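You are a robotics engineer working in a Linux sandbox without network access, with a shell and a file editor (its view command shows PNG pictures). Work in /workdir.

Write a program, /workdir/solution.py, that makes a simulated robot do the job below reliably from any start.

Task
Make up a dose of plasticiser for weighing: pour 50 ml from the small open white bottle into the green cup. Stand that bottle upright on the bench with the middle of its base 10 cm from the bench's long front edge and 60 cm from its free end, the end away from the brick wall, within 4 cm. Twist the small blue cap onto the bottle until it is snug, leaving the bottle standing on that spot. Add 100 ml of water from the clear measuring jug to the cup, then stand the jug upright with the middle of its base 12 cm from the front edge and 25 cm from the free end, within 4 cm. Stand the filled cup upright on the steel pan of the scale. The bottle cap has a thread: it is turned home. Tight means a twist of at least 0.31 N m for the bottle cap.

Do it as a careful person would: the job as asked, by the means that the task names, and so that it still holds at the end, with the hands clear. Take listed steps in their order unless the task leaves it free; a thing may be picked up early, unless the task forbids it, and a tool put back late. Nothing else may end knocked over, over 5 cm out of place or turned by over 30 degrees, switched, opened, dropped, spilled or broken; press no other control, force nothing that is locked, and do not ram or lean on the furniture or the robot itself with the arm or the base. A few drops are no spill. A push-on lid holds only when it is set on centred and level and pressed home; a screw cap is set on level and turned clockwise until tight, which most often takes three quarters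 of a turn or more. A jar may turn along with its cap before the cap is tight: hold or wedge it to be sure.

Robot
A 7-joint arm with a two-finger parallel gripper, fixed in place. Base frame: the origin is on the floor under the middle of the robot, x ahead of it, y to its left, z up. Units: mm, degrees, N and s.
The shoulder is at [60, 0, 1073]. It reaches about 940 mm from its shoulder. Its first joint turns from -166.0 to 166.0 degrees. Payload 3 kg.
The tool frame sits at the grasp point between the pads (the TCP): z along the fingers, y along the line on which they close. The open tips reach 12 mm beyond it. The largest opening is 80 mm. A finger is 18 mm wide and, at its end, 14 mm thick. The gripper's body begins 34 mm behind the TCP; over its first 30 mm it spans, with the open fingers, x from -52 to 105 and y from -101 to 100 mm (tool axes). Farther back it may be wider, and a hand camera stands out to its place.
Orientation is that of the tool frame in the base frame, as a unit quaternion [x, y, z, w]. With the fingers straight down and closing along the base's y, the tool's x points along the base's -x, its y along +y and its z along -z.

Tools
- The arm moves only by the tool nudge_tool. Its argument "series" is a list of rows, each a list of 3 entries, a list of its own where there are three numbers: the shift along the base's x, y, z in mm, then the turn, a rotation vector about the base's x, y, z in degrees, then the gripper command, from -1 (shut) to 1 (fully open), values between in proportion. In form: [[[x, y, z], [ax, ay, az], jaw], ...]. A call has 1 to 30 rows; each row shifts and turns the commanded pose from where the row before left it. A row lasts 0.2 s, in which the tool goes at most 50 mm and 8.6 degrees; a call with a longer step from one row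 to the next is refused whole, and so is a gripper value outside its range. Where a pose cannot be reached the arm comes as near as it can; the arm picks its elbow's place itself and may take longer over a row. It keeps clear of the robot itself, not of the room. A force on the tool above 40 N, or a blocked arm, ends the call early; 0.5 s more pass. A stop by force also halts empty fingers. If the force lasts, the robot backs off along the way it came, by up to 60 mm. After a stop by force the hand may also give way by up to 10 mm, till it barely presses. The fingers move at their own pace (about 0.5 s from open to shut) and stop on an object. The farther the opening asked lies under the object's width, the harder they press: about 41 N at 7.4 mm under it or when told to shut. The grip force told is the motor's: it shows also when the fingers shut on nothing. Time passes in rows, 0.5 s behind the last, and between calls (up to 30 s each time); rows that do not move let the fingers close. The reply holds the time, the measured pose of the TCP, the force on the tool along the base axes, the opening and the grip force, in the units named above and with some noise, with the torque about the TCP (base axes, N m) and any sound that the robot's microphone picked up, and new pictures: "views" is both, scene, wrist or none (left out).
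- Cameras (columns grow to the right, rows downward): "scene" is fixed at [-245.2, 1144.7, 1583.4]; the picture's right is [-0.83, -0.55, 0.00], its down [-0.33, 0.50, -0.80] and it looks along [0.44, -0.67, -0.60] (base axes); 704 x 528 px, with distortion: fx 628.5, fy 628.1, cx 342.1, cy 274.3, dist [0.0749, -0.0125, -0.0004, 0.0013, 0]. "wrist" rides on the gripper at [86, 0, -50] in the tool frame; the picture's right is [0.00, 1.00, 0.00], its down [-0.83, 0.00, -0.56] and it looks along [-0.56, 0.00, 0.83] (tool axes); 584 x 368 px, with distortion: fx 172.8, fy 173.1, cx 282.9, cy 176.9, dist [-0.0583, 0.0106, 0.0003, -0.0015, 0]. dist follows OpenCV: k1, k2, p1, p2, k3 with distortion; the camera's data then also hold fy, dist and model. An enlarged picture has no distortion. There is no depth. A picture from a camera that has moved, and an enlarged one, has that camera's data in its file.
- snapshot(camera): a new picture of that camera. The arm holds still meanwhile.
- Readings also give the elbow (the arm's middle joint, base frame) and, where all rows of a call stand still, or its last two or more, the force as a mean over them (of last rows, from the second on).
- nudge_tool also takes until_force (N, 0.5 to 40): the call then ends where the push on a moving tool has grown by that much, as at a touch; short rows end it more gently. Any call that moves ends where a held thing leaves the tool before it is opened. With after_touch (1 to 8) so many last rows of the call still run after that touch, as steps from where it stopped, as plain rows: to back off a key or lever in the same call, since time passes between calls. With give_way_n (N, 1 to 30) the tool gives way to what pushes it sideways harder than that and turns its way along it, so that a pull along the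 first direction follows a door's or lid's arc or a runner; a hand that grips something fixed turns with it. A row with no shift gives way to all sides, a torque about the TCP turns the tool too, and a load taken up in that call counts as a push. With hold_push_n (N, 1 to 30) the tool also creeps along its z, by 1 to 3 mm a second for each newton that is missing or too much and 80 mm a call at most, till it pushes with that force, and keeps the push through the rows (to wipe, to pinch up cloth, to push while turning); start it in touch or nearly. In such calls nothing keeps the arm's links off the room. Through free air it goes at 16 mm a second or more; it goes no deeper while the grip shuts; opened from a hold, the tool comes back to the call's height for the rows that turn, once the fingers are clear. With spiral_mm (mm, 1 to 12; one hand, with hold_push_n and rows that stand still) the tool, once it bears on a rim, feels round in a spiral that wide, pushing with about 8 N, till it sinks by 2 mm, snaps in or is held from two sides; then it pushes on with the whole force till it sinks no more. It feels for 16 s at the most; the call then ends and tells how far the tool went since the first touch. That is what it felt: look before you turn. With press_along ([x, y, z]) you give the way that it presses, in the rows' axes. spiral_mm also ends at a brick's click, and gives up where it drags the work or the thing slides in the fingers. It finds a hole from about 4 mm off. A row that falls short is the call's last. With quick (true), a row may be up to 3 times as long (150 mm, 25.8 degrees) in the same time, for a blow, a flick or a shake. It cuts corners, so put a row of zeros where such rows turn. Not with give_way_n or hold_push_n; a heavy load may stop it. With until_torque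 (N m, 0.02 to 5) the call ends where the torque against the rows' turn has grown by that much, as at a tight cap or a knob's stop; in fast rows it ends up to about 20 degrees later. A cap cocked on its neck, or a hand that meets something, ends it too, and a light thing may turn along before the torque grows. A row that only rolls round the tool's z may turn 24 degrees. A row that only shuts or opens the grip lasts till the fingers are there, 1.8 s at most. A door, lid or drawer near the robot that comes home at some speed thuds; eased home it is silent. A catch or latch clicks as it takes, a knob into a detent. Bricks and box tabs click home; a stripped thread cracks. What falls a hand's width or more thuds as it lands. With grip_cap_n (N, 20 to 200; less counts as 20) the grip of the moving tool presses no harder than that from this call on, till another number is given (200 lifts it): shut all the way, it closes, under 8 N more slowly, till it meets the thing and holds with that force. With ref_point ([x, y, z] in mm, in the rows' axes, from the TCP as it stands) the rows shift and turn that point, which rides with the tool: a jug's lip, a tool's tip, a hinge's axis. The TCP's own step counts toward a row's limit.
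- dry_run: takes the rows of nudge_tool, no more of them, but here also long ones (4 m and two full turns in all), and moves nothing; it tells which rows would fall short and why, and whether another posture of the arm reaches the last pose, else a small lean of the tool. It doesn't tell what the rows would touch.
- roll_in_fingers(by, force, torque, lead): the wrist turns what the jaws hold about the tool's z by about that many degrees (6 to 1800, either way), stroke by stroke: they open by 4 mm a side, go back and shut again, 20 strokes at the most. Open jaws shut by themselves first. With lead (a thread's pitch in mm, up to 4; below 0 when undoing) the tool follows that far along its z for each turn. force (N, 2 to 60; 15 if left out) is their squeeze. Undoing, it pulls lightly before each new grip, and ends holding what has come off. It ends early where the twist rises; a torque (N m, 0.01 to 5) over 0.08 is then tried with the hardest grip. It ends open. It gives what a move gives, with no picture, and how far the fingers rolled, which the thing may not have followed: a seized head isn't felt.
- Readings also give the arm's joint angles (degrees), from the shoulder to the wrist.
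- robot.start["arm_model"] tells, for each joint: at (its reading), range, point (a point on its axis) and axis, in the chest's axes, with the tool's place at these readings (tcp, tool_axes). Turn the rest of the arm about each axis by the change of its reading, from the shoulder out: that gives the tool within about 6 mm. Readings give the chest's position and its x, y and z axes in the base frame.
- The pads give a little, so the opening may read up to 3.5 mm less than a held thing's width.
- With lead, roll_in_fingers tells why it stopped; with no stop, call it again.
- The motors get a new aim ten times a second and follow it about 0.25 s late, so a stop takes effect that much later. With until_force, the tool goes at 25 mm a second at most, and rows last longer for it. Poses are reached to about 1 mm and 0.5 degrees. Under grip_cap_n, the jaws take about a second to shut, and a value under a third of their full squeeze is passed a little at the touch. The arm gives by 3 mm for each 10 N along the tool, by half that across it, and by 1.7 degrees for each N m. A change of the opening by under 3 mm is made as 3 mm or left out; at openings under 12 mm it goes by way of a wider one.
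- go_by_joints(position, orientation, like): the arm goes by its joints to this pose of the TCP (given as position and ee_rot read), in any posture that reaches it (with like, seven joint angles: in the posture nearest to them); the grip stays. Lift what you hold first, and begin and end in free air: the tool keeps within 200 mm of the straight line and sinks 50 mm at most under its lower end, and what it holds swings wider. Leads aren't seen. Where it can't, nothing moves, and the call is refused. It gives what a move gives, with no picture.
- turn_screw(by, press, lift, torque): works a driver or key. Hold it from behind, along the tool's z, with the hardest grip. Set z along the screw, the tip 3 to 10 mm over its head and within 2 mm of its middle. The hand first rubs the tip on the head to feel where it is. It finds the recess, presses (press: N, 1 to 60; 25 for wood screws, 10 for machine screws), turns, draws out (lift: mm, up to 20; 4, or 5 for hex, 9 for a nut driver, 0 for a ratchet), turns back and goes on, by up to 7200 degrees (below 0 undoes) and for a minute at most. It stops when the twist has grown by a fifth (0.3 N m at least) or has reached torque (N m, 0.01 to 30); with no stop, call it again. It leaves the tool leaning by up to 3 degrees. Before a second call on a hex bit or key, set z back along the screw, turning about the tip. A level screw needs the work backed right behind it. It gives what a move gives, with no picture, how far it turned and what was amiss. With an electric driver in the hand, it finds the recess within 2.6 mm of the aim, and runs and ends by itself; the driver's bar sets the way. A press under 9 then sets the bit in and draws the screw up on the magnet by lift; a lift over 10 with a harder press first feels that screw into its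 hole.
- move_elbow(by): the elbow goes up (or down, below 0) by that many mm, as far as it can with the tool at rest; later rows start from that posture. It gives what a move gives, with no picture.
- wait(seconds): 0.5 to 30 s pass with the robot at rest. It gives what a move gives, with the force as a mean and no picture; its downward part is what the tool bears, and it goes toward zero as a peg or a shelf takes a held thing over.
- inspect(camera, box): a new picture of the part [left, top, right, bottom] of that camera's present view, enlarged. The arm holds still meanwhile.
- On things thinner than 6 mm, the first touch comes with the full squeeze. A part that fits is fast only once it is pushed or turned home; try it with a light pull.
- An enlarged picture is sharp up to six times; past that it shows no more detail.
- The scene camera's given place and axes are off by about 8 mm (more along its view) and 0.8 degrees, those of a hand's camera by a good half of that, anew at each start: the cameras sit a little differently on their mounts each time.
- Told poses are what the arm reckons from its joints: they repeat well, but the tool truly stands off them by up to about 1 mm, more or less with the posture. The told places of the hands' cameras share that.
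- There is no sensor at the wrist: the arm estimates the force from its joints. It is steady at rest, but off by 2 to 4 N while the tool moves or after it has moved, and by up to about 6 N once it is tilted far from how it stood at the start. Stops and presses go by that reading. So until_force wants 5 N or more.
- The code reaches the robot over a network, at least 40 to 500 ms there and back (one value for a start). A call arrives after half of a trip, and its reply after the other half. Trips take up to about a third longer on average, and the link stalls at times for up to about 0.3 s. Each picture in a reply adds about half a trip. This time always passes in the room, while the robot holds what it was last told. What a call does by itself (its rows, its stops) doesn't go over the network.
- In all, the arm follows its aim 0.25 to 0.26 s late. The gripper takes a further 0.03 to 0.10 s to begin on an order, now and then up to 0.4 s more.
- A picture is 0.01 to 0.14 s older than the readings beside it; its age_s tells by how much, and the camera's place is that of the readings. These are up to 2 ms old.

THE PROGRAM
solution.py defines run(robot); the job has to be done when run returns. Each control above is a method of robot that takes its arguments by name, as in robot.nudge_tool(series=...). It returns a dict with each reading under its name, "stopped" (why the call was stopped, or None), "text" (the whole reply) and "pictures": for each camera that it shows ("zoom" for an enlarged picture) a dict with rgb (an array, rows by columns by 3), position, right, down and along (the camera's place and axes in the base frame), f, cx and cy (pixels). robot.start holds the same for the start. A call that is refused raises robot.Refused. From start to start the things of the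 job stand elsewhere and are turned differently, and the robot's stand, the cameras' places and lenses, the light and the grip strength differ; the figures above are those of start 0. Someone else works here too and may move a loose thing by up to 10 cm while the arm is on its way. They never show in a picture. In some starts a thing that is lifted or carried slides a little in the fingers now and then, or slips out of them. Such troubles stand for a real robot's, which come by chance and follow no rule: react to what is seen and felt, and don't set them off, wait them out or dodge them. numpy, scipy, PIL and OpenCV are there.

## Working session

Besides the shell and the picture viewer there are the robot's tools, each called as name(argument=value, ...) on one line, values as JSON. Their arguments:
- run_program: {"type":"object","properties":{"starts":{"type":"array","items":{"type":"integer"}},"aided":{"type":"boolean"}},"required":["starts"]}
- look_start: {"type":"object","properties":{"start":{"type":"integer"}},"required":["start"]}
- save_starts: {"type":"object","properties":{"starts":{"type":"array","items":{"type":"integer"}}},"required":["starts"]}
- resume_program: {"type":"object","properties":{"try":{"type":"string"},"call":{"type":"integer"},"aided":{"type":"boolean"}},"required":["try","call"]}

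Start 0 reads:
t: 0.0
position: [411.3, 257.2, 1220.9]
ee_rot: [0.0, 1.0, 0.0, 0.0]
force: [0.0, 0.0, 0.0]
wrist_torque: [0.0, 0.0, 0.0]
finger_gap: 80.1
gripper_force: 0.0
joint angles: [34.2, -22.4, 1.7, 120.0, 0.6, 82.4, 35.6]
elbow: [22.1, -23.0, 1396.9]
chest position: [0.1, 0.1, 1072.7]
chest axes: [[1.0, 0.0, 0.0], [0.0, 1.0, 0.0], [0.0, 0.0, 1.0]]
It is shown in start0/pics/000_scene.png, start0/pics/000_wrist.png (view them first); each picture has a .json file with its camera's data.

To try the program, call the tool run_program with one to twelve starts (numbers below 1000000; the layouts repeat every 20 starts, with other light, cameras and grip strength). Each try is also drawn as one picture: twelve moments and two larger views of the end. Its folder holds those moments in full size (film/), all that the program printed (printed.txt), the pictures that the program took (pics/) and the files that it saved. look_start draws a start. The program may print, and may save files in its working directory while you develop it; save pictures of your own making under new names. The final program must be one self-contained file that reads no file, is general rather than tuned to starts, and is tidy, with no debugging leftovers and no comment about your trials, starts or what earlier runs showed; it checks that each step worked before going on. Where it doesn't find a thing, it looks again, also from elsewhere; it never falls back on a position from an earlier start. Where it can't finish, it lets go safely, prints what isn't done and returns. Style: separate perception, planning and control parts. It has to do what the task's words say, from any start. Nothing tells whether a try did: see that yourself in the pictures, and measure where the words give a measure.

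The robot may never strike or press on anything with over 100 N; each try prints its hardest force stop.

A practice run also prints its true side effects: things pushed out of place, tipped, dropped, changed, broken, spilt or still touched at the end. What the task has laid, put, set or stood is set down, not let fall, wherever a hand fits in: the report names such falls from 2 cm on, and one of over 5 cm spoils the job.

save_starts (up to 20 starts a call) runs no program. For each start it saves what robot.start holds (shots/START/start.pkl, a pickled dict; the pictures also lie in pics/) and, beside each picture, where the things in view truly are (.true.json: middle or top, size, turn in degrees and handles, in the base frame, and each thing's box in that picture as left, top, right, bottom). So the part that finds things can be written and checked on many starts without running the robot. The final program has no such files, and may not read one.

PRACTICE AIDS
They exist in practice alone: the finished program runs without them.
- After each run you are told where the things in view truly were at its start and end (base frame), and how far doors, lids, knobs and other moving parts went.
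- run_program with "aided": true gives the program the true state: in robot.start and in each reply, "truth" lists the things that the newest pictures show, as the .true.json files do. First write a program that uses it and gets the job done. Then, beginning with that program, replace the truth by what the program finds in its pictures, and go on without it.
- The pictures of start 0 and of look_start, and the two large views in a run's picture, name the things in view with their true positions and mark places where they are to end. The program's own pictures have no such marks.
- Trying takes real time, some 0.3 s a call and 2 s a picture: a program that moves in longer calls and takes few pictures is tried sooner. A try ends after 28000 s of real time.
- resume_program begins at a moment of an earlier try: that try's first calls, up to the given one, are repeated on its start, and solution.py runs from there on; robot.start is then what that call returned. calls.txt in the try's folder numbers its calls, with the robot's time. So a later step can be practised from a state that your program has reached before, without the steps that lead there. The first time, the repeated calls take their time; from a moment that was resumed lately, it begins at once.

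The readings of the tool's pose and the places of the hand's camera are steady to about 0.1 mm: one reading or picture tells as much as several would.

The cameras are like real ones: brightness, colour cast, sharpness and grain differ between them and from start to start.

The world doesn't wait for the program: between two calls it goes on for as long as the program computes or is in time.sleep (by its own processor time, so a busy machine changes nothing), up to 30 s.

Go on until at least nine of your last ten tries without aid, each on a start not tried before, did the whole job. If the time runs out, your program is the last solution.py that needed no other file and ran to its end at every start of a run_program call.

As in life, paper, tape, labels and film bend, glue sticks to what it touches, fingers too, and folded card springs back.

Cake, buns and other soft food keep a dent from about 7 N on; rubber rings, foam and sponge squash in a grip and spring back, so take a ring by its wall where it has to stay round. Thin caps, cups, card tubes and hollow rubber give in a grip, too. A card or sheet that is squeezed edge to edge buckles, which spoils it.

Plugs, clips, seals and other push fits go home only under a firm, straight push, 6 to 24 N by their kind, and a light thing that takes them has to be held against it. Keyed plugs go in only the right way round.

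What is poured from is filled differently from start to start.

```bash
cd /workdir; ls -laR . | head -50; cat start0/pics/*.json; nproc; free -g; python3 -c "import numpy, scipy, cv2, PIL; print(numpy.__version__, scipy.__version__, cv2.__version__, PIL.__version__)"; pip list 2>/dev/null
```

```text
.:
total 16
drwxr-xr-x  4 agent agent 4096 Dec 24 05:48 .
drwxr-xr-x 22 root  root  4096 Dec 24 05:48 ..
drwxr-xr-x  2 agent agent 4096 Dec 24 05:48 pics
drwxr-xr-x  3 agent agent 4096 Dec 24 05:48 start0

./pics:
total 8
drwxr-xr-x 2 agent agent 4096 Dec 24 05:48 .
drwxr-xr-x 4 agent agent 4096 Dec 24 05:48 ..

./start0:
total 12
drwxr-xr-x 3 agent agent 4096 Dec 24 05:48 .
drwxr-xr-x 4 agent agent 4096 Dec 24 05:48 ..
drwxr-xr-x 2 agent agent 4096 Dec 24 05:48 pics

./start0/pics:
total 784
drwxr-xr-x 2 agent agent   4096 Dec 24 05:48 .
drwxr-xr-x 3 agent agent   4096 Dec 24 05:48 ..
-rw-r--r-- 1 agent agent    276 Jan  1  1970 000_scene.json
-rw-r--r-- 1 agent agent 484838 Jan  1  1970 000_scene.png
-rw-r--r-- 1 agent agent    271 Jan  1  1970 000_wrist.json
-rw-r--r-- 1 agent agent 298034 Jan  1  1970 000_wrist.png
{"position": [-245.2, 1144.7, 1583.4], "right": [-0.8325, -0.5541, 0.0], "down": [-0.3303, 0.4962, -0.803], "along": [0.4449, -0.6684, -0.596], "f": 628.5, "cx": 342.1, "cy": 274.3, "fy": 628.1, "dist": [0.0749, -0.0125, -0.0004, 0.0013, 0], "model": "radial", "age_s": 0.077}{"position": [324.4, 257.6, 1270.5], "right": [0.0005, 1.0, 0.002], "down": [0.8262, -0.0016, 0.5634], "along": [0.5634, 0.0013, -0.8262], "f": 172.8, "cx": 282.9, "cy": 176.9, "fy": 173.1, "dist": [-0.0583, 0.0106, 0.0003, -0.0015, 0], "model": "radial", "age_s": 0.033}2
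               total        used        free      shared  buff/cache   available
Mem:               3           0           3           0           0           3
Swap:              0           0           0
2.3.5 1.16.1 4.12.0 12.3.0
```

View /workdir/start0/pics/000_scene.png

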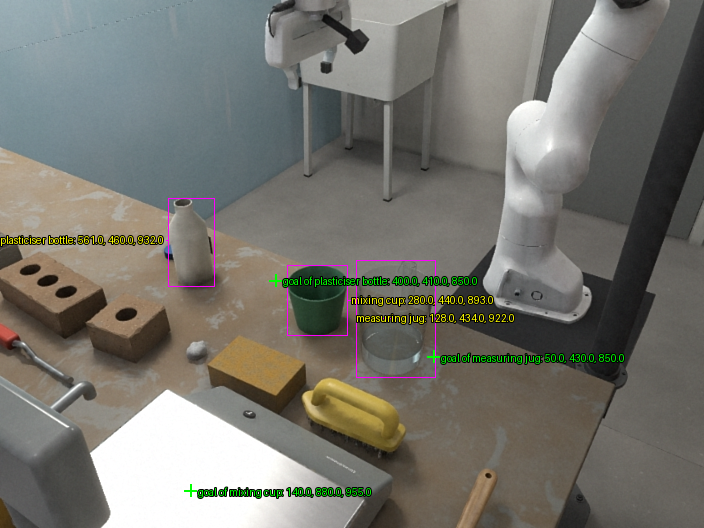

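View /workdir/start0/pics/000_wrist.png

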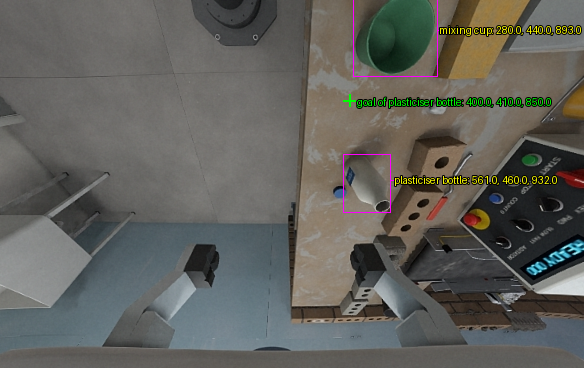

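save_starts(starts=[0,1,2,3,4,5,6,7,8,9,10,11,12,13,14,15,16,17,18,19])

```text
shots/0: start.pkl, pics/000_scene.true.json, pics/000_wrist.true.json
shots/1: start.pkl, pics/000_scene.true.json, pics/000_wrist.true.json
shots/2: start.pkl, pics/000_scene.true.json, pics/000_wrist.true.json
shots/3: start.pkl, pics/000_scene.true.json, pics/000_wrist.true.json
shots/4: start.pkl, pics/000_scene.true.json, pics/000_wrist.true.json
shots/5: start.pkl, pics/000_scene.true.json, pics/000_wrist.true.json
shots/6: start.pkl, pics/000_scene.true.json, pics/000_wrist.true.json
shots/7: start.pkl, pics/000_scene.true.json, pics/000_wrist.true.json
shots/8: start.pkl, pics/000_scene.true.json, pics/000_wrist.true.json
shots/9: start.pkl, pics/000_scene.true.json, pics/000_wrist.true.json
shots/10: start.pkl, pics/000_scene.true.json, pics/000_wrist.true.json
shots/11: start.pkl, pics/000_scene.true.json, pics/000_wrist.true.json
shots/12: start.pkl, pics/000_scene.true.json, pics/000_wrist.true.json
shots/13: start.pkl, pics/000_scene.true.json, pics/000_wrist.true.json
shots/14: start.pkl, pics/000_scene.true.json, pics/000_wrist.true.json
shots/15: start.pkl, pics/000_scene.true.json, pics/000_wrist.true.json
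shots/16: start.pkl, pics/000_scene.true.json, pics/000_wrist.true.json
shots/17: start.pkl, pics/000_scene.true.json, pics/000_wrist.true.json
shots/18: start.pkl, pics/000_scene.true.json, pics/000_wrist.true.json
shots/19: start.pkl, pics/000_scene.true.json, pics/000_wrist.true.json
```

```bash
cd /workdir; ls -R shots/0; cat shots/0/pics/*.true.json; python3 -c "
import pickle
d=pickle.load(open('shots/0/start.pkl','rb'))
for k,v in d.items():
    if k=='pictures':
        for c,p in v.items(): print(c,{a:(b if a!='rgb' else b.shape) for a,b in p.items()})
    else: print(k,':',v)
"
```

```text
shots/0:
pics
start.pkl

shots/0/pics:
000_scene.json
000_scene.png
000_scene.true.json
000_wrist.json
000_wrist.png
000_wrist.true.json
{"time_s": 0.0, "things": [{"name": "plasticiser bottle", "centre": [561.0, 460.0, 932.0], "size": [70.0, 70.0, 165.0], "yaw": -5.0, "tilt": 0, "foot_top_z": [850.0, 1015.0], "box": [168, 198, 214, 286]}, {"name": "mixing cup", "centre": [280.0, 440.0, 893.0], "size": [104.0, 101.0, 85.0], "yaw": 0.0, "tilt": 0, "foot_top_z": [850.0, 935.0], "box": [287, 265, 347, 335]}, {"name": "front of the bench", "top": [700.0, 440.0, 850.0], "size": [1680.0, 220.0], "yaw": 0.0}, {"name": "measuring jug", "centre": [128.0, 434.0, 922.0], "size": [173.0, 120.0, 145.0], "yaw": -76.0, "tilt": 0, "foot_top_z": [850.0, 995.0], "handles": [[148.0, 356.0, 930.0]], "box": [356, 260, 435, 377]}, {"name": "bench scale pan", "top": [140.0, 880.0, 955.0], "size": [296.0, 220.0], "yaw": 0.0}]}{"time_s": 0.0, "things": [{"name": "plasticiser bottle", "centre": [561.0, 460.0, 932.0], "size": [70.0, 70.0, 165.0], "yaw": -5.0, "tilt": 0, "foot_top_z": [850.0, 1015.0], "box": [343, 154, 390, 212]}, {"name": "mixing cup", "centre": [280.0, 440.0, 893.0], "size": [104.0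, 101.0, 85.0], "yaw": 0.0, "tilt": 0, "foot_top_z": [850.0, 935.0], "box": [353, -10, 437, 76]}, {"name": "front of the bench", "top": [700.0, 440.0, 850.0], "size": [1680.0, 220.0], "yaw": 0.0}, {"name": "measuring jug", "centre": [128.0, 434.0, 922.0], "size": [173.0, 120.0, 145.0], "yaw": -76.0, "tilt": 0, "foot_top_z": [850.0, 995.0], "handles": [[148.0, 356.0, 930.0]]}, {"name": "bench scale pan", "top": [140.0, 880.0, 955.0], "size": [296.0, 220.0], "yaw": 0.0}]}stopped : None
text : t: 0.0
position: [411.3, 257.2, 1220.9]
ee_rot: [0.0, 1.0, 0.0, 0.0]
force: [0.0, 0.0, 0.0]
wrist_torque: [0.0, 0.0, 0.0]
finger_gap: 80.1
gripper_force: 0.0
joint angles: [34.2, -22.4, 1.7, 120.0, 0.6, 82.4, 35.6]
elbow: [22.1, -23.0, 1396.9]
chest position: [0.1, 0.1, 1072.7]
chest axes: [[1.0, 0.0, 0.0], [0.0, 1.0, 0.0], [0.0, 0.0, 1.0]]
t : 0.0
position : [411.3, 257.2, 1220.9]
ee_rot : [0.0, 1.0, 0.0, 0.0]
force : [0.0, 0.0, 0.0]
wrist_torque : [0.0, 0.0, 0.0]
finger_gap : 80.1
gripper_force : 0.0
joint angles : [34.2, -22.4, 1.7, 120.0, 0.6, 82.4, 35.6]
elbow : [22.1, -23.0, 1396.9]
chest position : [0.1, 0.1, 1072.7]
chest axes : [[1.0, 0.0, 0.0], [0.0, 1.0, 0.0], [0.0, 0.0, 1.0]]
scene {'position': array([-245.2, 1144.7, 1583.4]), 'right': array([-0.8325, -0.5541,  0.    ]), 'down': array([-0.3303,  0.4962, -0.803 ]), 'along': array([ 0.4449, -0.6684, -0.596 ]), 'f': 628.5, 'cx': 342.1, 'cy': 274.3, 'fy': 628.1, 'dist': array([ 0.0749, -0.0125, -0.0004,  0.0013,  0.    ]), 'model': 'radial', 'age_s': 0.077, 'rgb': (528, 704, 3)}
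wrist {'position': array([ 324.4,  257.6, 1270.5]), 'right': array([5.e-04, 1.e+00, 2.e-03]), 'down': array([ 0.8262, -0.0016,  0.5634]), 'along': array([ 0.5634,  0.0013, -0.8262]), 'f': 172.8, 'cx': 282.9, 'cy': 176.9, 'fy': 173.1, 'dist': array([-0.0583,  0.0106,  0.0003, -0.0015,  0.    ]), 'model': 'radial', 'age_s': 0.033, 'rgb': (368, 584, 3)}
arm_model : {'at': [34.17, -22.44, 1.67, 120.0, 0.64, 82.42, 35.62], 'range': [[-164.0, 164.0], [-99.0, 99.0], [-164.0, 164.0], [6.0, 174.0], [-164.0, 164.0], [-33.0, 179.0], [-209.0, 119.0]], 'point': [[60.0, 0.0, 0.0], [60.0, 0.0, 0.0], [-39.8, -67.7, 292.1], [21.9, -22.9, 323.6], [339.6, 205.9, 354.8], [339.6, 205.9, 354.8], [411.1, 257.2, 247.8]], 'axis': [[0.0, 0.0, 1.0], [-0.5616, 0.8274, 0.0], [-0.3158, -0.2144, 0.9243], [-0.5837, 0.8119, -0.0111], [0.8057, 0.5775, -0.1317], [-0.5826, 0.8128, -0.0001], [0.0002, 0.0001, -1.0]], 'slides': [False, False, False, False, False, False, False], 'tcp': [411.2, 257.2, 147.8], 'tool_axes': [[-1.0, -0.0002, -0.0002], [-0.0002, 1.0, 0.0001], [0.0002, 0.0001, -1.0]]}
```

```bash
cd /workdir; python3 -c "
import json,pickle,numpy as np
for s in range(20):
    d=pickle.load(open(f'shots/{s}/start.pkl','rb'))
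    print('---',s,d['position'],d['ee_rot'],d['joint angles'],d['chest position'], d['pictures']['scene']['position'], d['pictures']['scene']['along'],d['pictures']['scene']['f'],d['pictures']['wrist']['f'])
    seen={}
    for c in ('scene','wrist'):
        for t in json.load(open(f'shots/{s}/pics/000_{c}.true.json'))['things']:
            seen[t['name']]=t
    for n,t in seen.items(): print('   ',{k:v for k,v in t.items() if k not in('box','tilt')})
"
python3 -c "
from PIL import Image
for k in range(0,20,4):
    im=Image.new('RGB',(1408,1056))
    for i in range(4):
        im.paste(Image.open(f'/workdir/shots/{k+i}/pics/000_scene.png'),((i%2)*704,(i//2)*528))
    im.save(f'/tmp/sc{k}.png')
for k in range(0,20,10):
    im=Image.new('RGB',(584*3,368*4))
    for i in range(10):
        im.paste(Image.open(f'/workdir/shots/{k+i}/pics/000_wrist.png'),((i%3)*584,(i//3)*368))
    im.save(f'/tmp/wr{k}.png')
"
```

```text
--- 0 [411.3, 257.2, 1220.9] [0.0, 1.0, 0.0, 0.0] [34.2, -22.4, 1.7, 120.0, 0.6, 82.4, 35.6] [0.1, 0.1, 1072.7] [-245.2 1144.7 1583.4] [ 0.4449 -0.6684 -0.596 ] 628.5 172.8
    {'name': 'plasticiser bottle', 'centre': [561.0, 460.0, 932.0], 'size': [70.0, 70.0, 165.0], 'yaw': -5.0, 'foot_top_z': [850.0, 1015.0]}
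    {'name': 'mixing cup', 'centre': [280.0, 440.0, 893.0], 'size': [104.0, 101.0, 85.0], 'yaw': 0.0, 'foot_top_z': [850.0, 935.0]}
    {'name': 'front of the bench', 'top': [700.0, 440.0, 850.0], 'size': [1680.0, 220.0], 'yaw': 0.0}
    {'name': 'measuring jug', 'centre': [128.0, 434.0, 922.0], 'size': [173.0, 120.0, 145.0], 'yaw': -76.0, 'foot_top_z': [850.0, 995.0], 'handles': [[148.0, 356.0, 930.0]]}
    {'name': 'bench scale pan', 'top': [140.0, 880.0, 955.0], 'size': [296.0, 220.0], 'yaw': 0.0}
--- 1 [401.8, 60.2, 1240.3] [0.002, 1.0, 0.0, -0.001] [3.1, -37.6, 4.8, 128.8, 2.9, 88.8, 7.0] [0.1, -0.0, 1072.9] [-455.3 1294.3 1714.7] [ 0.5656 -0.6384 -0.522 ] 722.5 172.8
    {'name': 'plasticiser bottle', 'centre': [594.0, 405.0, 932.0], 'size': [70.0, 70.0, 165.0], 'yaw': 170.0, 'foot_top_z': [850.0, 1015.0]}
    {'name': 'mixing cup', 'centre': [307.0, 422.0, 893.0], 'size': [104.0, 101.0, 85.0], 'yaw': -81.0, 'foot_top_z': [850.0, 935.0]}
    {'name': 'front of the bench', 'top': [750.0, 390.0, 850.0], 'size': [1680.0, 220.0], 'yaw': 0.0}
    {'name': 'measuring jug', 'centre': [89.0, 440.0, 922.0], 'size': [173.0, 120.0, 145.0], 'yaw': -15.0, 'foot_top_z': [850.0, 995.0], 'handles': [[167.0, 419.0, 930.0]]}
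    {'name': 'bench scale pan', 'top': [190.0, 842.0, 955.0], 'size': [296.0, 220.0], 'yaw': 0.0}
--- 2 [66.8, 480.1, 1270.2] [0.0, 1.0, -0.001, -0.001] [58.1, -15.1, 26.3, 103.9, 6.7, 89.9, 83.5] [-0.1, -0.0, 1073.0] [ 838.4  642.3 1820. ] [-0.5569 -0.122  -0.8216] 568.4 172.8
    {'name': 'plasticiser bottle', 'centre': [563.0, 386.0, 932.0], 'size': [70.0, 70.0, 165.0], 'yaw': 70.0, 'foot_top_z': [850.0, 1015.0]}
    {'name': 'mixing cup', 'centre': [275.0, 475.0, 893.0], 'size': [104.0, 101.0, 85.0], 'yaw': 173.0, 'foot_top_z': [850.0, 935.0]}
    {'name': 'front of the bench', 'top': [700.0, 390.0, 850.0], 'size': [1680.0, 220.0], 'yaw': 0.0}
    {'name': 'measuring jug', 'centre': [83.0, 441.0, 922.0], 'size': [173.0, 120.0, 145.0], 'yaw': -43.0, 'foot_top_z': [850.0, 995.0], 'handles': [[141.0, 386.0, 930.0]]}
    {'name': 'bench scale pan', 'top': [140.0, 854.0, 955.0], 'size': [296.0, 220.0], 'yaw': 0.0}
    {'name': 'scrubbing brush', 'centre': [97.0, 594.0, 892.0], 'size': [163.0, 63.0, 84.0], 'yaw': 2.0, 'foot_top_z': [850.0, 934.0], 'handles': [[87.0, 594.0, 925.0]]}
    {'name': 'bench scale tare button', 'centre': [200.0, 690.0, 914.0], 'handles': [[200.0, 690.0, 916.0]], 'moves': 'slides', 'axis': [0.0, 0.51, -0.86], 'now': -0.0, 'shut_open': [0.0, 2.0]}
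--- 3 [400.9, 273.6, 1257.2] [0.0, 1.0, 0.0, 0.0] [34.3, -21.4, 3.6, 113.6, 1.3, 87.7, 37.6] [0.0, -0.1, 1072.9] [-354.6  971.4 1549.7] [ 0.691  -0.4425 -0.5716] 573.6 172.8
    {'name': 'plasticiser bottle', 'centre': [600.0, 450.0, 932.0], 'size': [70.0, 70.0, 165.0], 'yaw': 0.0, 'foot_top_z': [850.0, 1015.0]}
    {'name': 'mixing cup', 'centre': [330.0, 450.0, 893.0], 'size': [104.0, 101.0, 85.0], 'yaw': 0.0, 'foot_top_z': [850.0, 935.0]}
    {'name': 'front of the bench', 'top': [750.0, 440.0, 850.0], 'size': [1680.0, 220.0], 'yaw': 0.0}
    {'name': 'measuring jug', 'centre': [185.0, 450.0, 922.0], 'size': [173.0, 120.0, 145.0], 'yaw': 0.0, 'foot_top_z': [850.0, 995.0], 'handles': [[265.0, 450.0, 930.0]]}
    {'name': 'bench scale pan', 'top': [190.0, 890.0, 955.0], 'size': [296.0, 220.0], 'yaw': 0.0}
--- 4 [394.7, -174.6, 1240.5] [0.001, 1.0, 0.0, -0.001] [-20.8, -32.2, -4.9, 124.9, -2.7, 87.3, -24.7] [-0.1, -0.0, 1072.8] [ -44.7 -598.3 1786.4] [ 0.4384  0.4218 -0.7936] 500.5 172.8
    {'name': 'plasticiser bottle', 'centre': [365.0, -534.0, 932.0], 'size': [70.0, 70.0, 165.0], 'yaw': -48.0, 'foot_top_z': [850.0, 1015.0]}
    {'name': 'mixing cup', 'centre': [328.0, -280.0, 893.0], 'size': [104.0, 101.0, 85.0], 'yaw': -90.0, 'foot_top_z': [850.0, 935.0]}
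    {'name': 'front of the bench', 'top': [340.0, -700.0, 850.0], 'size': [1680.0, 220.0], 'yaw': -90.0}
    {'name': 'measuring jug', 'centre': [334.0, -143.0, 922.0], 'size': [173.0, 120.0, 145.0], 'yaw': 8.0, 'foot_top_z': [850.0, 995.0], 'handles': [[414.0, -132.0, 930.0]]}
    {'name': 'bench scale pan', 'top': [768.0, -140.0, 955.0], 'size': [296.0, 220.0], 'yaw': -90.0}
    {'name': 'scrubbing brush', 'centre': [508.0, -97.0, 892.0], 'size': [163.0, 63.0, 84.0], 'yaw': -88.0, 'foot_top_z': [850.0, 934.0], 'handles': [[508.0, -87.0, 925.0]]}
    {'name': 'bench scale tare button', 'centre': [604.0, -200.0, 914.0], 'handles': [[604.0, -200.0, 916.0]], 'moves': 'slides', 'axis': [0.51, 0.0, -0.86], 'now': -0.0, 'shut_open': [0.0, 2.0]}
    {'name': 'masonry sponge', 'centre': [508.0, -270.0, 873.0], 'corners': [[547.0, -329.0, 877.0], [541.0, -207.0, 877.0], [468.0, -211.0, 877.0], [475.0, -333.0, 877.0]], 'top_z': 895.0}
--- 5 [439.4, 128.6, 1216.0] [0.0, 1.0, 0.0, 0.0] [14.7, -28.6, 3.2, 125.8, 1.5, 82.8, 17.3] [-0.1, 0.0, 1073.0] [-203.1 1137.6 1519.2] [ 0.5113 -0.656  -0.5551] 595.3 172.8
    {'name': 'plasticiser bottle', 'centre': [547.0, 440.0, 932.0], 'size': [70.0, 70.0, 165.0], 'yaw': 10.0, 'foot_top_z': [850.0, 1015.0]}
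    {'name': 'mixing cup', 'centre': [280.0, 426.0, 893.0], 'size': [104.0, 101.0, 85.0], 'yaw': 0.0, 'foot_top_z': [850.0, 935.0]}
    {'name': 'front of the bench', 'top': [700.0, 440.0, 850.0], 'size': [1680.0, 220.0], 'yaw': 0.0}
    {'name': 'measuring jug', 'centre': [144.0, 438.0, 922.0], 'size': [173.0, 120.0, 145.0], 'yaw': -96.0, 'foot_top_z': [850.0, 995.0], 'handles': [[136.0, 359.0, 930.0]]}
    {'name': 'bench scale pan', 'top': [140.0, 866.0, 955.0], 'size': [296.0, 220.0], 'yaw': 0.0}
--- 6 [264.1, 381.9, 1183.4] [0.0, 1.0, 0.0, 0.0] [59.7, -23.0, 1.8, 126.0, 0.7, 77.1, 61.2] [0.1, 0.1, 1073.0] [-183.5  944.9 1767.4] [ 0.3016 -0.5414 -0.7848] 600.9 172.8
    {'name': 'plasticiser bottle', 'centre': [484.0, 329.0, 932.0], 'size': [70.0, 70.0, 165.0], 'yaw': -120.0, 'foot_top_z': [850.0, 1015.0]}
    {'name': 'mixing cup', 'centre': [230.0, 340.0, 893.0], 'size': [104.0, 101.0, 85.0], 'yaw': 0.0, 'foot_top_z': [850.0, 935.0]}
    {'name': 'front of the bench', 'top': [650.0, 340.0, 850.0], 'size': [1680.0, 220.0], 'yaw': 0.0}
    {'name': 'measuring jug', 'centre': [85.0, 340.0, 922.0], 'size': [173.0, 120.0, 145.0], 'yaw': 0.0, 'foot_top_z': [850.0, 995.0], 'handles': [[165.0, 340.0, 930.0]]}
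    {'name': 'bench scale pan', 'top': [90.0, 780.0, 955.0], 'size': [296.0, 220.0], 'yaw': 0.0}
    {'name': 'masonry sponge', 'centre': [220.0, 520.0, 873.0], 'corners': [[279.0, 560.0, 877.0], [157.0, 553.0, 877.0], [161.0, 480.0, 877.0], [283.0, 487.0, 877.0]], 'top_z': 895.0}
    {'name': 'mortar dropping', 'centre': [350.0, 520.0, 861.0], 'size': [39.0, 30.0, 23.0], 'yaw': 100.0, 'foot_top_z': [850.0, 873.0]}
    {'name': 'bench scale tare button', 'centre': [150.0, 616.0, 914.0], 'handles': [[150.0, 616.0, 916.0]], 'moves': 'slides', 'axis': [0.0, 0.51, -0.86], 'now': -0.0, 'shut_open': [0.0, 2.0]}
    {'name': 'scrubbing brush', 'centre': [47.0, 520.0, 892.0], 'size': [163.0, 63.0, 84.0], 'yaw': 2.0, 'foot_top_z': [850.0, 934.0], 'handles': [[37.0, 520.0, 925.0]]}
    {'name': 'half brick', 'centre': [470.0, 555.0, 878.0], 'size': [92.0, 92.0, 57.0], 'yaw': 8.0, 'foot_top_z': [850.0, 907.0]}
--- 7 [-24.1, 482.3, 1182.8] [0.0, 1.0, 0.001, 0.0] [44.5, -20.7, 47.7, 116.2, 15.5, 78.4, 87.1] [-0.1, 0.1, 1073.1] [ 881.6  138.7 1660.2] [-0.6103  0.3697 -0.7006] 497.7 172.8
    {'name': 'plasticiser bottle', 'centre': [621.0, 458.0, 932.0], 'size': [70.0, 70.0, 165.0], 'yaw': 6.0, 'foot_top_z': [850.0, 1015.0]}
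    {'name': 'mixing cup', 'centre': [330.0, 440.0, 893.0], 'size': [104.0, 101.0, 85.0], 'yaw': 0.0, 'foot_top_z': [850.0, 935.0]}
    {'name': 'front of the bench', 'top': [750.0, 440.0, 850.0], 'size': [1680.0, 220.0], 'yaw': 0.0}
    {'name': 'measuring jug', 'centre': [185.0, 440.0, 922.0], 'size': [173.0, 120.0, 145.0], 'yaw': 0.0, 'foot_top_z': [850.0, 995.0], 'handles': [[265.0, 440.0, 930.0]]}
    {'name': 'bench scale pan', 'top': [190.0, 880.0, 955.0], 'size': [296.0, 220.0], 'yaw': 0.0}
    {'name': 'scrubbing brush', 'centre': [147.0, 620.0, 892.0], 'size': [163.0, 63.0, 84.0], 'yaw': 2.0, 'foot_top_z': [850.0, 934.0], 'handles': [[137.0, 620.0, 925.0]]}
    {'name': 'wire brush', 'centre': [-65.0, 735.0, 870.0], 'size': [266.0, 30.0, 40.0], 'yaw': 93.0, 'foot_top_z': [850.0, 890.0], 'handles': [[-61.0, 659.0, 883.0]]}
    {'name': 'bench scale tare button', 'centre': [250.0, 716.0, 914.0], 'handles': [[250.0, 716.0, 916.0]], 'moves': 'slides', 'axis': [0.0, 0.51, -0.86], 'now': -0.0, 'shut_open': [0.0, 2.0]}
--- 8 [-48.2, 384.1, 1180.7] [0.0, 1.0, -0.001, 0.0] [83.1, -30.9, 18.2, 131.3, 9.4, 78.6, 96.9] [0.0, 0.0, 1072.9] [ 761.   257.2 1804.4] [-0.5101  0.2489 -0.8233] 484.0 172.8
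    {'name': 'plasticiser bottle', 'centre': [538.0, 420.0, 932.0], 'size': [70.0, 70.0, 165.0], 'yaw': 27.0, 'foot_top_z': [850.0, 1015.0]}
    {'name': 'mixing cup', 'centre': [280.0, 440.0, 893.0], 'size': [104.0, 101.0, 85.0], 'yaw': 0.0, 'foot_top_z': [850.0, 935.0]}
    {'name': 'front of the bench', 'top': [700.0, 440.0, 850.0], 'size': [1680.0, 220.0], 'yaw': 0.0}
    {'name': 'measuring jug', 'centre': [135.0, 440.0, 922.0], 'size': [173.0, 120.0, 145.0], 'yaw': 0.0, 'foot_top_z': [850.0, 995.0], 'handles': [[215.0, 440.0, 930.0]]}
    {'name': 'bench scale pan', 'top': [140.0, 880.0, 955.0], 'size': [296.0, 220.0], 'yaw': 0.0}
    {'name': 'scrubbing brush', 'centre': [97.0, 620.0, 892.0], 'size': [163.0, 63.0, 84.0], 'yaw': 2.0, 'foot_top_z': [850.0, 934.0], 'handles': [[87.0, 620.0, 925.0]]}
--- 9 [299.8, 276.2, 1167.7] [0.001, 1.0, 0.0, 0.0] [54.3, -35.4, -4.2, 138.0, -2.5, 77.3, 51.5] [0.0, 0.0, 1073.2] [-299.2  806.9 1769.3] [ 0.5089 -0.328  -0.7959] 562.8 172.8
    {'name': 'plasticiser bottle', 'centre': [511.0, 373.0, 932.0], 'size': [70.0, 70.0, 165.0], 'yaw': -51.0, 'foot_top_z': [850.0, 1015.0]}
    {'name': 'mixing cup', 'centre': [230.0, 400.0, 893.0], 'size': [104.0, 101.0, 85.0], 'yaw': 0.0, 'foot_top_z': [850.0, 935.0]}
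    {'name': 'front of the bench', 'top': [650.0, 390.0, 850.0], 'size': [1680.0, 220.0], 'yaw': 0.0}
    {'name': 'measuring jug', 'centre': [85.0, 400.0, 922.0], 'size': [173.0, 120.0, 145.0], 'yaw': 0.0, 'foot_top_z': [850.0, 995.0], 'handles': [[165.0, 400.0, 930.0]]}
    {'name': 'bench scale pan', 'top': [90.0, 840.0, 955.0], 'size': [296.0, 220.0], 'yaw': 0.0}
    {'name': 'masonry sponge', 'centre': [220.0, 580.0, 873.0], 'corners': [[279.0, 620.0, 877.0], [157.0, 613.0, 877.0], [161.0, 540.0, 877.0], [283.0, 547.0, 877.0]], 'top_z': 895.0}
    {'name': 'mortar dropping', 'centre': [350.0, 580.0, 861.0], 'size': [39.0, 30.0, 23.0], 'yaw': 100.0, 'foot_top_z': [850.0, 873.0]}
    {'name': 'bottle cap', 'centre': [600.0, 390.0, 858.0], 'size': [38.0, 37.0, 16.0], 'yaw': 0.0, 'foot_top_z': [850.0, 866.0]}
--- 10 [36.8, 508.8, 1186.9] [0.0, 1.0, -0.001, -0.001] [44.0, -13.7, 43.7, 112.1, 9.7, 78.1, 84.9] [0.2, -0.1, 1073.0] [ 811.8 -131.8 1550.7] [-0.5901  0.5437 -0.5969] 528.9 172.8
    {'name': 'plasticiser bottle', 'centre': [584.0, 325.0, 932.0], 'size': [70.0, 70.0, 165.0], 'yaw': 18.0, 'foot_top_z': [850.0, 1015.0]}
    {'name': 'mixing cup', 'centre': [330.0, 323.0, 893.0], 'size': [104.0, 101.0, 85.0], 'yaw': 0.0, 'foot_top_z': [850.0, 935.0]}
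    {'name': 'front of the bench', 'top': [750.0, 340.0, 850.0], 'size': [1680.0, 220.0], 'yaw': 0.0}
    {'name': 'measuring jug', 'centre': [159.0, 360.0, 922.0], 'size': [173.0, 120.0, 145.0], 'yaw': 169.0, 'foot_top_z': [850.0, 995.0], 'handles': [[80.0, 375.0, 930.0]]}
    {'name': 'bench scale pan', 'top': [190.0, 763.0, 955.0], 'size': [296.0, 220.0], 'yaw': 0.0}
    {'name': 'scrubbing brush', 'centre': [147.0, 503.0, 892.0], 'size': [163.0, 63.0, 84.0], 'yaw': 2.0, 'foot_top_z': [850.0, 934.0], 'handles': [[137.0, 503.0, 925.0]]}
    {'name': 'bench scale tare button', 'centre': [250.0, 599.0, 914.0], 'handles': [[250.0, 599.0, 916.0]], 'moves': 'slides', 'axis': [0.0, 0.51, -0.86], 'now': -0.0, 'shut_open': [0.0, 2.0]}
    {'name': 'wire brush', 'centre': [-65.0, 618.0, 870.0], 'size': [266.0, 30.0, 40.0], 'yaw': 93.0, 'foot_top_z': [850.0, 890.0], 'handles': [[-61.0, 542.0, 883.0]]}
    {'name': 'bench scale', 'centre': [190.0, 743.0, 1060.0], 'size': [320.0, 360.0, 420.0], 'yaw': 0.0, 'foot_top_z': [850.0, 1270.0]}
    {'name': 'spray bottle trigger', 'centre': [-97.0, 863.0, 1075.0], 'handles': [[-104.0, 863.0, 1070.0]], 'moves': 'turns', 'axis': [0.0, -1.0, 0.0], 'pivot': [-93.0, 863.0, 1098.0], 'now': -0.0, 'shut_open': [0.0, 20.0]}
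    {'name': 'masonry sponge', 'centre': [320.0, 503.0, 873.0], 'corners': [[379.0, 543.0, 877.0], [257.0, 536.0, 877.0], [261.0, 463.0, 877.0], [383.0, 470.0, 877.0]], 'top_z': 895.0}
    {'name': 'spray bottle', 'centre': [-61.0, 863.0, 985.0], 'size': [111.0, 58.0, 270.0], 'yaw': 0.0, 'foot_top_z': [850.0, 1120.0]}
--- 11 [396.6, 111.8, 1188.3] [0.0, 1.0, 0.0, 0.0] [13.6, -37.3, 3.6, 136.3, 2.3, 81.0, 16.1] [0.2, -0.2, 1072.9] [1055.2  533.2 1772.8] [-0.5307 -0.3398 -0.7765] 562.1 172.8
    {'name': 'plasticiser bottle', 'centre': [581.0, -127.0, 932.0], 'size': [70.0, 70.0, 165.0], 'yaw': -45.0, 'foot_top_z': [850.0, 1015.0]}
    {'name': 'mixing cup', 'centre': [424.0, 70.0, 893.0], 'size': [104.0, 101.0, 85.0], 'yaw': 48.0, 'foot_top_z': [850.0, 935.0]}
    {'name': 'front of the bench', 'top': [700.0, -219.0, 850.0], 'size': [1680.0, 220.0], 'yaw': -45.0}
    {'name': 'measuring jug', 'centre': [266.0, 184.0, 922.0], 'size': [173.0, 120.0, 145.0], 'yaw': 177.0, 'foot_top_z': [850.0, 995.0], 'handles': [[186.0, 187.0, 930.0]]}
    {'name': 'bench scale pan', 'top': [602.0, 474.0, 955.0], 'size': [296.0, 220.0], 'yaw': -45.0}
    {'name': 'masonry sponge', 'centre': [510.0, 199.0, 873.0], 'corners': [[580.0, 185.0, 877.0], [489.0, 267.0, 877.0], [440.0, 213.0, 877.0], [531.0, 131.0, 877.0]], 'top_z': 895.0}
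    {'name': 'bench scale tare button', 'centre': [529.0, 316.0, 914.0], 'handles': [[528.0, 316.0, 916.0]], 'moves': 'slides', 'axis': [0.36, 0.36, -0.86], 'now': -0.0, 'shut_open': [0.0, 2.0]}
    {'name': 'scrubbing brush', 'centre': [387.0, 321.0, 892.0], 'size': [163.0, 63.0, 84.0], 'yaw': -43.0, 'foot_top_z': [850.0, 934.0], 'handles': [[380.0, 328.0, 925.0]]}
    {'name': 'mortar dropping', 'centre': [602.0, 107.0, 861.0], 'size': [39.0, 30.0, 23.0], 'yaw': 55.0, 'foot_top_z': [850.0, 873.0]}
    {'name': 'half brick', 'centre': [711.0, 47.0, 878.0], 'size': [92.0, 92.0, 57.0], 'yaw': -37.0, 'foot_top_z': [850.0, 907.0]}
--- 12 [53.6, 468.5, 1266.6] [0.0, 1.0, 0.0, 0.0] [65.5, -16.8, 21.0, 106.7, 6.0, 89.1, 85.6] [0.0, -0.1, 1073.0] [ -55.3 1263.7 2110.2] [ 0.1898 -0.5416 -0.8189] 722.5 172.8
    {'name': 'plasticiser bottle', 'centre': [592.0, 403.0, 932.0], 'size': [70.0, 70.0, 165.0], 'yaw': 137.0, 'foot_top_z': [850.0, 1015.0]}
    {'name': 'mixing cup', 'centre': [330.0, 414.0, 893.0], 'size': [104.0, 101.0, 85.0], 'yaw': 0.0, 'foot_top_z': [850.0, 935.0]}
    {'name': 'front of the bench', 'top': [750.0, 390.0, 850.0], 'size': [1680.0, 220.0], 'yaw': 0.0}
    {'name': 'measuring jug', 'centre': [73.0, 431.0, 922.0], 'size': [173.0, 120.0, 145.0], 'yaw': -116.0, 'foot_top_z': [850.0, 995.0], 'handles': [[38.0, 359.0, 930.0]]}
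    {'name': 'bench scale pan', 'top': [190.0, 854.0, 955.0], 'size': [296.0, 220.0], 'yaw': 0.0}
    {'name': 'scrubbing brush', 'centre': [147.0, 594.0, 892.0], 'size': [163.0, 63.0, 84.0], 'yaw': 2.0, 'foot_top_z': [850.0, 934.0], 'handles': [[137.0, 594.0, 925.0]]}
--- 13 [202.7, 522.4, 1242.2] [0.0, 1.0, 0.001, 0.0] [74.4, -3.2, 0.3, 97.2, 0.0, 86.0, 74.7] [-0.1, -0.1, 1073.0] [ 729.6  151.4 1751.9] [-0.5129  0.362  -0.7784] 476.8 172.8
    {'name': 'plasticiser bottle', 'centre': [568.0, 455.0, 932.0], 'size': [70.0, 70.0, 165.0], 'yaw': 44.0, 'foot_top_z': [850.0, 1015.0]}
    {'name': 'mixing cup', 'centre': [280.0, 440.0, 893.0], 'size': [104.0, 101.0, 85.0], 'yaw': 0.0, 'foot_top_z': [850.0, 935.0]}
    {'name': 'front of the bench', 'top': [700.0, 440.0, 850.0], 'size': [1680.0, 220.0], 'yaw': 0.0}
    {'name': 'measuring jug', 'centre': [138.0, 468.0, 922.0], 'size': [173.0, 120.0, 145.0], 'yaw': -84.0, 'foot_top_z': [850.0, 995.0], 'handles': [[146.0, 389.0, 930.0]]}
    {'name': 'bench scale pan', 'top': [140.0, 880.0, 955.0], 'size': [296.0, 220.0], 'yaw': 0.0}
    {'name': 'bench scale tare button', 'centre': [200.0, 716.0, 914.0], 'handles': [[200.0, 716.0, 916.0]], 'moves': 'slides', 'axis': [0.0, 0.51, -0.86], 'now': -0.0, 'shut_open': [0.0, 2.0]}
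    {'name': 'scrubbing brush', 'centre': [97.0, 620.0, 892.0], 'size': [163.0, 63.0, 84.0], 'yaw': 2.0, 'foot_top_z': [850.0, 934.0], 'handles': [[87.0, 620.0, 925.0]]}
    {'name': 'masonry sponge', 'centre': [270.0, 620.0, 873.0], 'corners': [[329.0, 660.0, 877.0], [207.0, 653.0, 877.0], [211.0, 580.0, 877.0], [333.0, 587.0, 877.0]], 'top_z': 895.0}
    {'name': 'mortar dropping', 'centre': [400.0, 620.0, 861.0], 'size': [39.0, 30.0, 23.0], 'yaw': 100.0, 'foot_top_z': [850.0, 873.0]}
--- 14 [265.7, 286.5, 1191.1] [0.001, 1.0, 0.0, 0.0] [64.1, -38.0, -7.3, 136.1, -4.5, 81.6, 59.1] [-0.2, 0.1, 1073.1] [-120.7 1133.  1706.6] [ 0.2959 -0.6175 -0.7288] 624.5 172.8
    {'name': 'plasticiser bottle', 'centre': [539.0, 436.0, 932.0], 'size': [70.0, 70.0, 165.0], 'yaw': 73.0, 'foot_top_z': [850.0, 1015.0]}
    {'name': 'mixing cup', 'centre': [272.0, 400.0, 893.0], 'size': [104.0, 101.0, 85.0], 'yaw': 10.0, 'foot_top_z': [850.0, 935.0]}
    {'name': 'front of the bench', 'top': [700.0, 440.0, 850.0], 'size': [1680.0, 220.0], 'yaw': 0.0}
    {'name': 'measuring jug', 'centre': [102.0, 450.0, 922.0], 'size': [173.0, 120.0, 145.0], 'yaw': -107.0, 'foot_top_z': [850.0, 995.0], 'handles': [[78.0, 373.0, 930.0]]}
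    {'name': 'bench scale pan', 'top': [140.0, 880.0, 955.0], 'size': [296.0, 220.0], 'yaw': 0.0}
--- 15 [53.2, 412.1, 1239.8] [-0.001, 1.0, -0.001, -0.001] [64.3, -28.2, 20.3, 120.1, 9.5, 86.8, 81.8] [0.1, -0.1, 1073.0] [ 866.1  588.4 1822.5] [-0.5283 -0.159  -0.834 ] 513.1 172.8
    {'name': 'plasticiser bottle', 'centre': [438.0, 156.0, 932.0], 'size': [70.0, 70.0, 165.0], 'yaw': -45.0, 'foot_top_z': [850.0, 1015.0]}
    {'name': 'mixing cup', 'centre': [209.0, 320.0, 893.0], 'size': [104.0, 101.0, 85.0], 'yaw': -144.0, 'foot_top_z': [850.0, 935.0]}
    {'name': 'front of the bench', 'top': [559.0, 64.0, 850.0], 'size': [1680.0, 220.0], 'yaw': -45.0}
    {'name': 'measuring jug', 'centre': [82.0, 462.0, 922.0], 'size': [173.0, 120.0, 145.0], 'yaw': 105.0, 'foot_top_z': [850.0, 995.0], 'handles': [[60.0, 539.0, 930.0]]}
    {'name': 'bench scale pan', 'top': [460.0, 757.0, 955.0], 'size': [296.0, 220.0], 'yaw': -45.0}
    {'name': 'scrubbing brush', 'centre': [245.0, 603.0, 892.0], 'size': [163.0, 63.0, 84.0], 'yaw': -43.0, 'foot_top_z': [850.0, 934.0], 'handles': [[238.0, 610.0, 925.0]]}
--- 16 [363.8, 89.9, 1250.7] [0.0, 1.0, 0.0, 0.0] [7.7, -42.7, 5.6, 130.4, 3.8, 92.2, 12.0] [-0.0, 0.2, 1073.0] [-493.   693.  1509.1] [ 0.8168 -0.207  -0.5384] 548.8 172.8
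    {'name': 'plasticiser bottle', 'centre': [533.0, 381.0, 932.0], 'size': [70.0, 70.0, 165.0], 'yaw': 127.0, 'foot_top_z': [850.0, 1015.0]}
    {'name': 'mixing cup', 'centre': [280.0, 413.0, 893.0], 'size': [104.0, 101.0, 85.0], 'yaw': 0.0, 'foot_top_z': [850.0, 935.0]}
    {'name': 'front of the bench', 'top': [700.0, 390.0, 850.0], 'size': [1680.0, 220.0], 'yaw': 0.0}
    {'name': 'measuring jug', 'centre': [85.0, 436.0, 922.0], 'size': [173.0, 120.0, 145.0], 'yaw': -80.0, 'foot_top_z': [850.0, 995.0], 'handles': [[99.0, 356.0, 930.0]]}
    {'name': 'bench scale pan', 'top': [140.0, 853.0, 955.0], 'size': [296.0, 220.0], 'yaw': 0.0}
--- 17 [227.3, 342.2, 1233.0] [-0.001, 1.0, 0.001, 0.0] [64.8, -31.8, -0.6, 125.9, -0.3, 85.8, 64.2] [0.0, 0.2, 1073.1] [-268.8 1144.  1589.1] [ 0.4569 -0.649  -0.6083] 702.9 172.8
    {'name': 'plasticiser bottle', 'centre': [535.0, 461.0, 932.0], 'size': [70.0, 70.0, 165.0], 'yaw': 48.0, 'foot_top_z': [850.0, 1015.0]}
    {'name': 'mixing cup', 'centre': [280.0, 440.0, 893.0], 'size': [104.0, 101.0, 85.0], 'yaw': 0.0, 'foot_top_z': [850.0, 935.0]}
    {'name': 'front of the bench', 'top': [700.0, 440.0, 850.0], 'size': [1680.0, 220.0], 'yaw': 0.0}
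    {'name': 'measuring jug', 'centre': [137.0, 403.0, 922.0], 'size': [173.0, 120.0, 145.0], 'yaw': -77.0, 'foot_top_z': [850.0, 995.0], 'handles': [[155.0, 324.0, 930.0]]}
    {'name': 'bench scale pan', 'top': [140.0, 880.0, 955.0], 'size': [296.0, 220.0], 'yaw': 0.0}
--- 18 [377.0, 187.7, 1182.3] [0.0, 1.0, -0.001, 0.0] [26.2, -34.8, 3.5, 135.4, 1.9, 79.3, 28.8] [0.1, 0.0, 1073.1] [-277.7  555.6 1827. ] [ 0.5544 -0.0799 -0.8284] 578.2 172.8
    {'name': 'plasticiser bottle', 'centre': [536.0, 403.0, 932.0], 'size': [70.0, 70.0, 165.0], 'yaw': 175.0, 'foot_top_z': [850.0, 1015.0]}
    {'name': 'mixing cup', 'centre': [280.0, 390.0, 893.0], 'size': [104.0, 101.0, 85.0], 'yaw': 0.0, 'foot_top_z': [850.0, 935.0]}
    {'name': 'front of the bench', 'top': [700.0, 390.0, 850.0], 'size': [1680.0, 220.0], 'yaw': 0.0}
    {'name': 'measuring jug', 'centre': [144.0, 353.0, 922.0], 'size': [173.0, 120.0, 145.0], 'yaw': 87.0, 'foot_top_z': [850.0, 995.0], 'handles': [[148.0, 433.0, 930.0]]}
    {'name': 'bench scale pan', 'top': [140.0, 830.0, 955.0], 'size': [296.0, 220.0], 'yaw': 0.0}
--- 19 [133.1, 476.1, 1219.9] [0.0, 1.0, 0.0, 0.0] [75.5, -14.4, 5.1, 112.4, 1.3, 81.9, 80.2] [-0.0, -0.1, 1072.9] [ 929.8  256.6 1804.7] [-0.5713  0.164  -0.8042] 536.6 172.8
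    {'name': 'plasticiser bottle', 'centre': [600.0, 324.0, 932.0], 'size': [70.0, 70.0, 165.0], 'yaw': 0.0, 'foot_top_z': [850.0, 1015.0]}
    {'name': 'mixing cup', 'centre': [327.0, 339.0, 893.0], 'size': [104.0, 101.0, 85.0], 'yaw': -45.0, 'foot_top_z': [850.0, 935.0]}
    {'name': 'front of the bench', 'top': [750.0, 340.0, 850.0], 'size': [1680.0, 220.0], 'yaw': 0.0}
    {'name': 'measuring jug', 'centre': [155.0, 305.0, 922.0], 'size': [173.0, 120.0, 145.0], 'yaw': 83.0, 'foot_top_z': [850.0, 995.0], 'handles': [[165.0, 384.0, 930.0]]}
    {'name': 'bench scale pan', 'top': [190.0, 764.0, 955.0], 'size': [296.0, 220.0], 'yaw': 0.0}
    {'name': 'scrubbing brush', 'centre': [147.0, 504.0, 892.0], 'size': [163.0, 63.0, 84.0], 'yaw': 2.0, 'foot_top_z': [850.0, 934.0], 'handles': [[137.0, 504.0, 925.0]]}
    {'name': 'bench scale tare button', 'centre': [250.0, 600.0, 914.0], 'handles': [[250.0, 600.0, 916.0]], 'moves': 'slides', 'axis': [0.0, 0.51, -0.86], 'now': -0.0, 'shut_open': [0.0, 2.0]}
    {'name': 'masonry sponge', 'centre': [320.0, 504.0, 873.0], 'corners': [[379.0, 544.0, 877.0], [257.0, 537.0, 877.0], [261.0, 464.0, 877.0], [383.0, 471.0, 877.0]], 'top_z': 895.0}
    {'name': 'bench scale', 'centre': [190.0, 744.0, 1060.0], 'size': [320.0, 360.0, 420.0], 'yaw': 0.0, 'foot_top_z': [850.0, 1270.0]}
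    {'name': 'wire brush', 'centre': [-65.0, 619.0, 870.0], 'size': [266.0, 30.0, 40.0], 'yaw': 93.0, 'foot_top_z': [850.0, 890.0], 'handles': [[-61.0, 543.0, 883.0]]}
```

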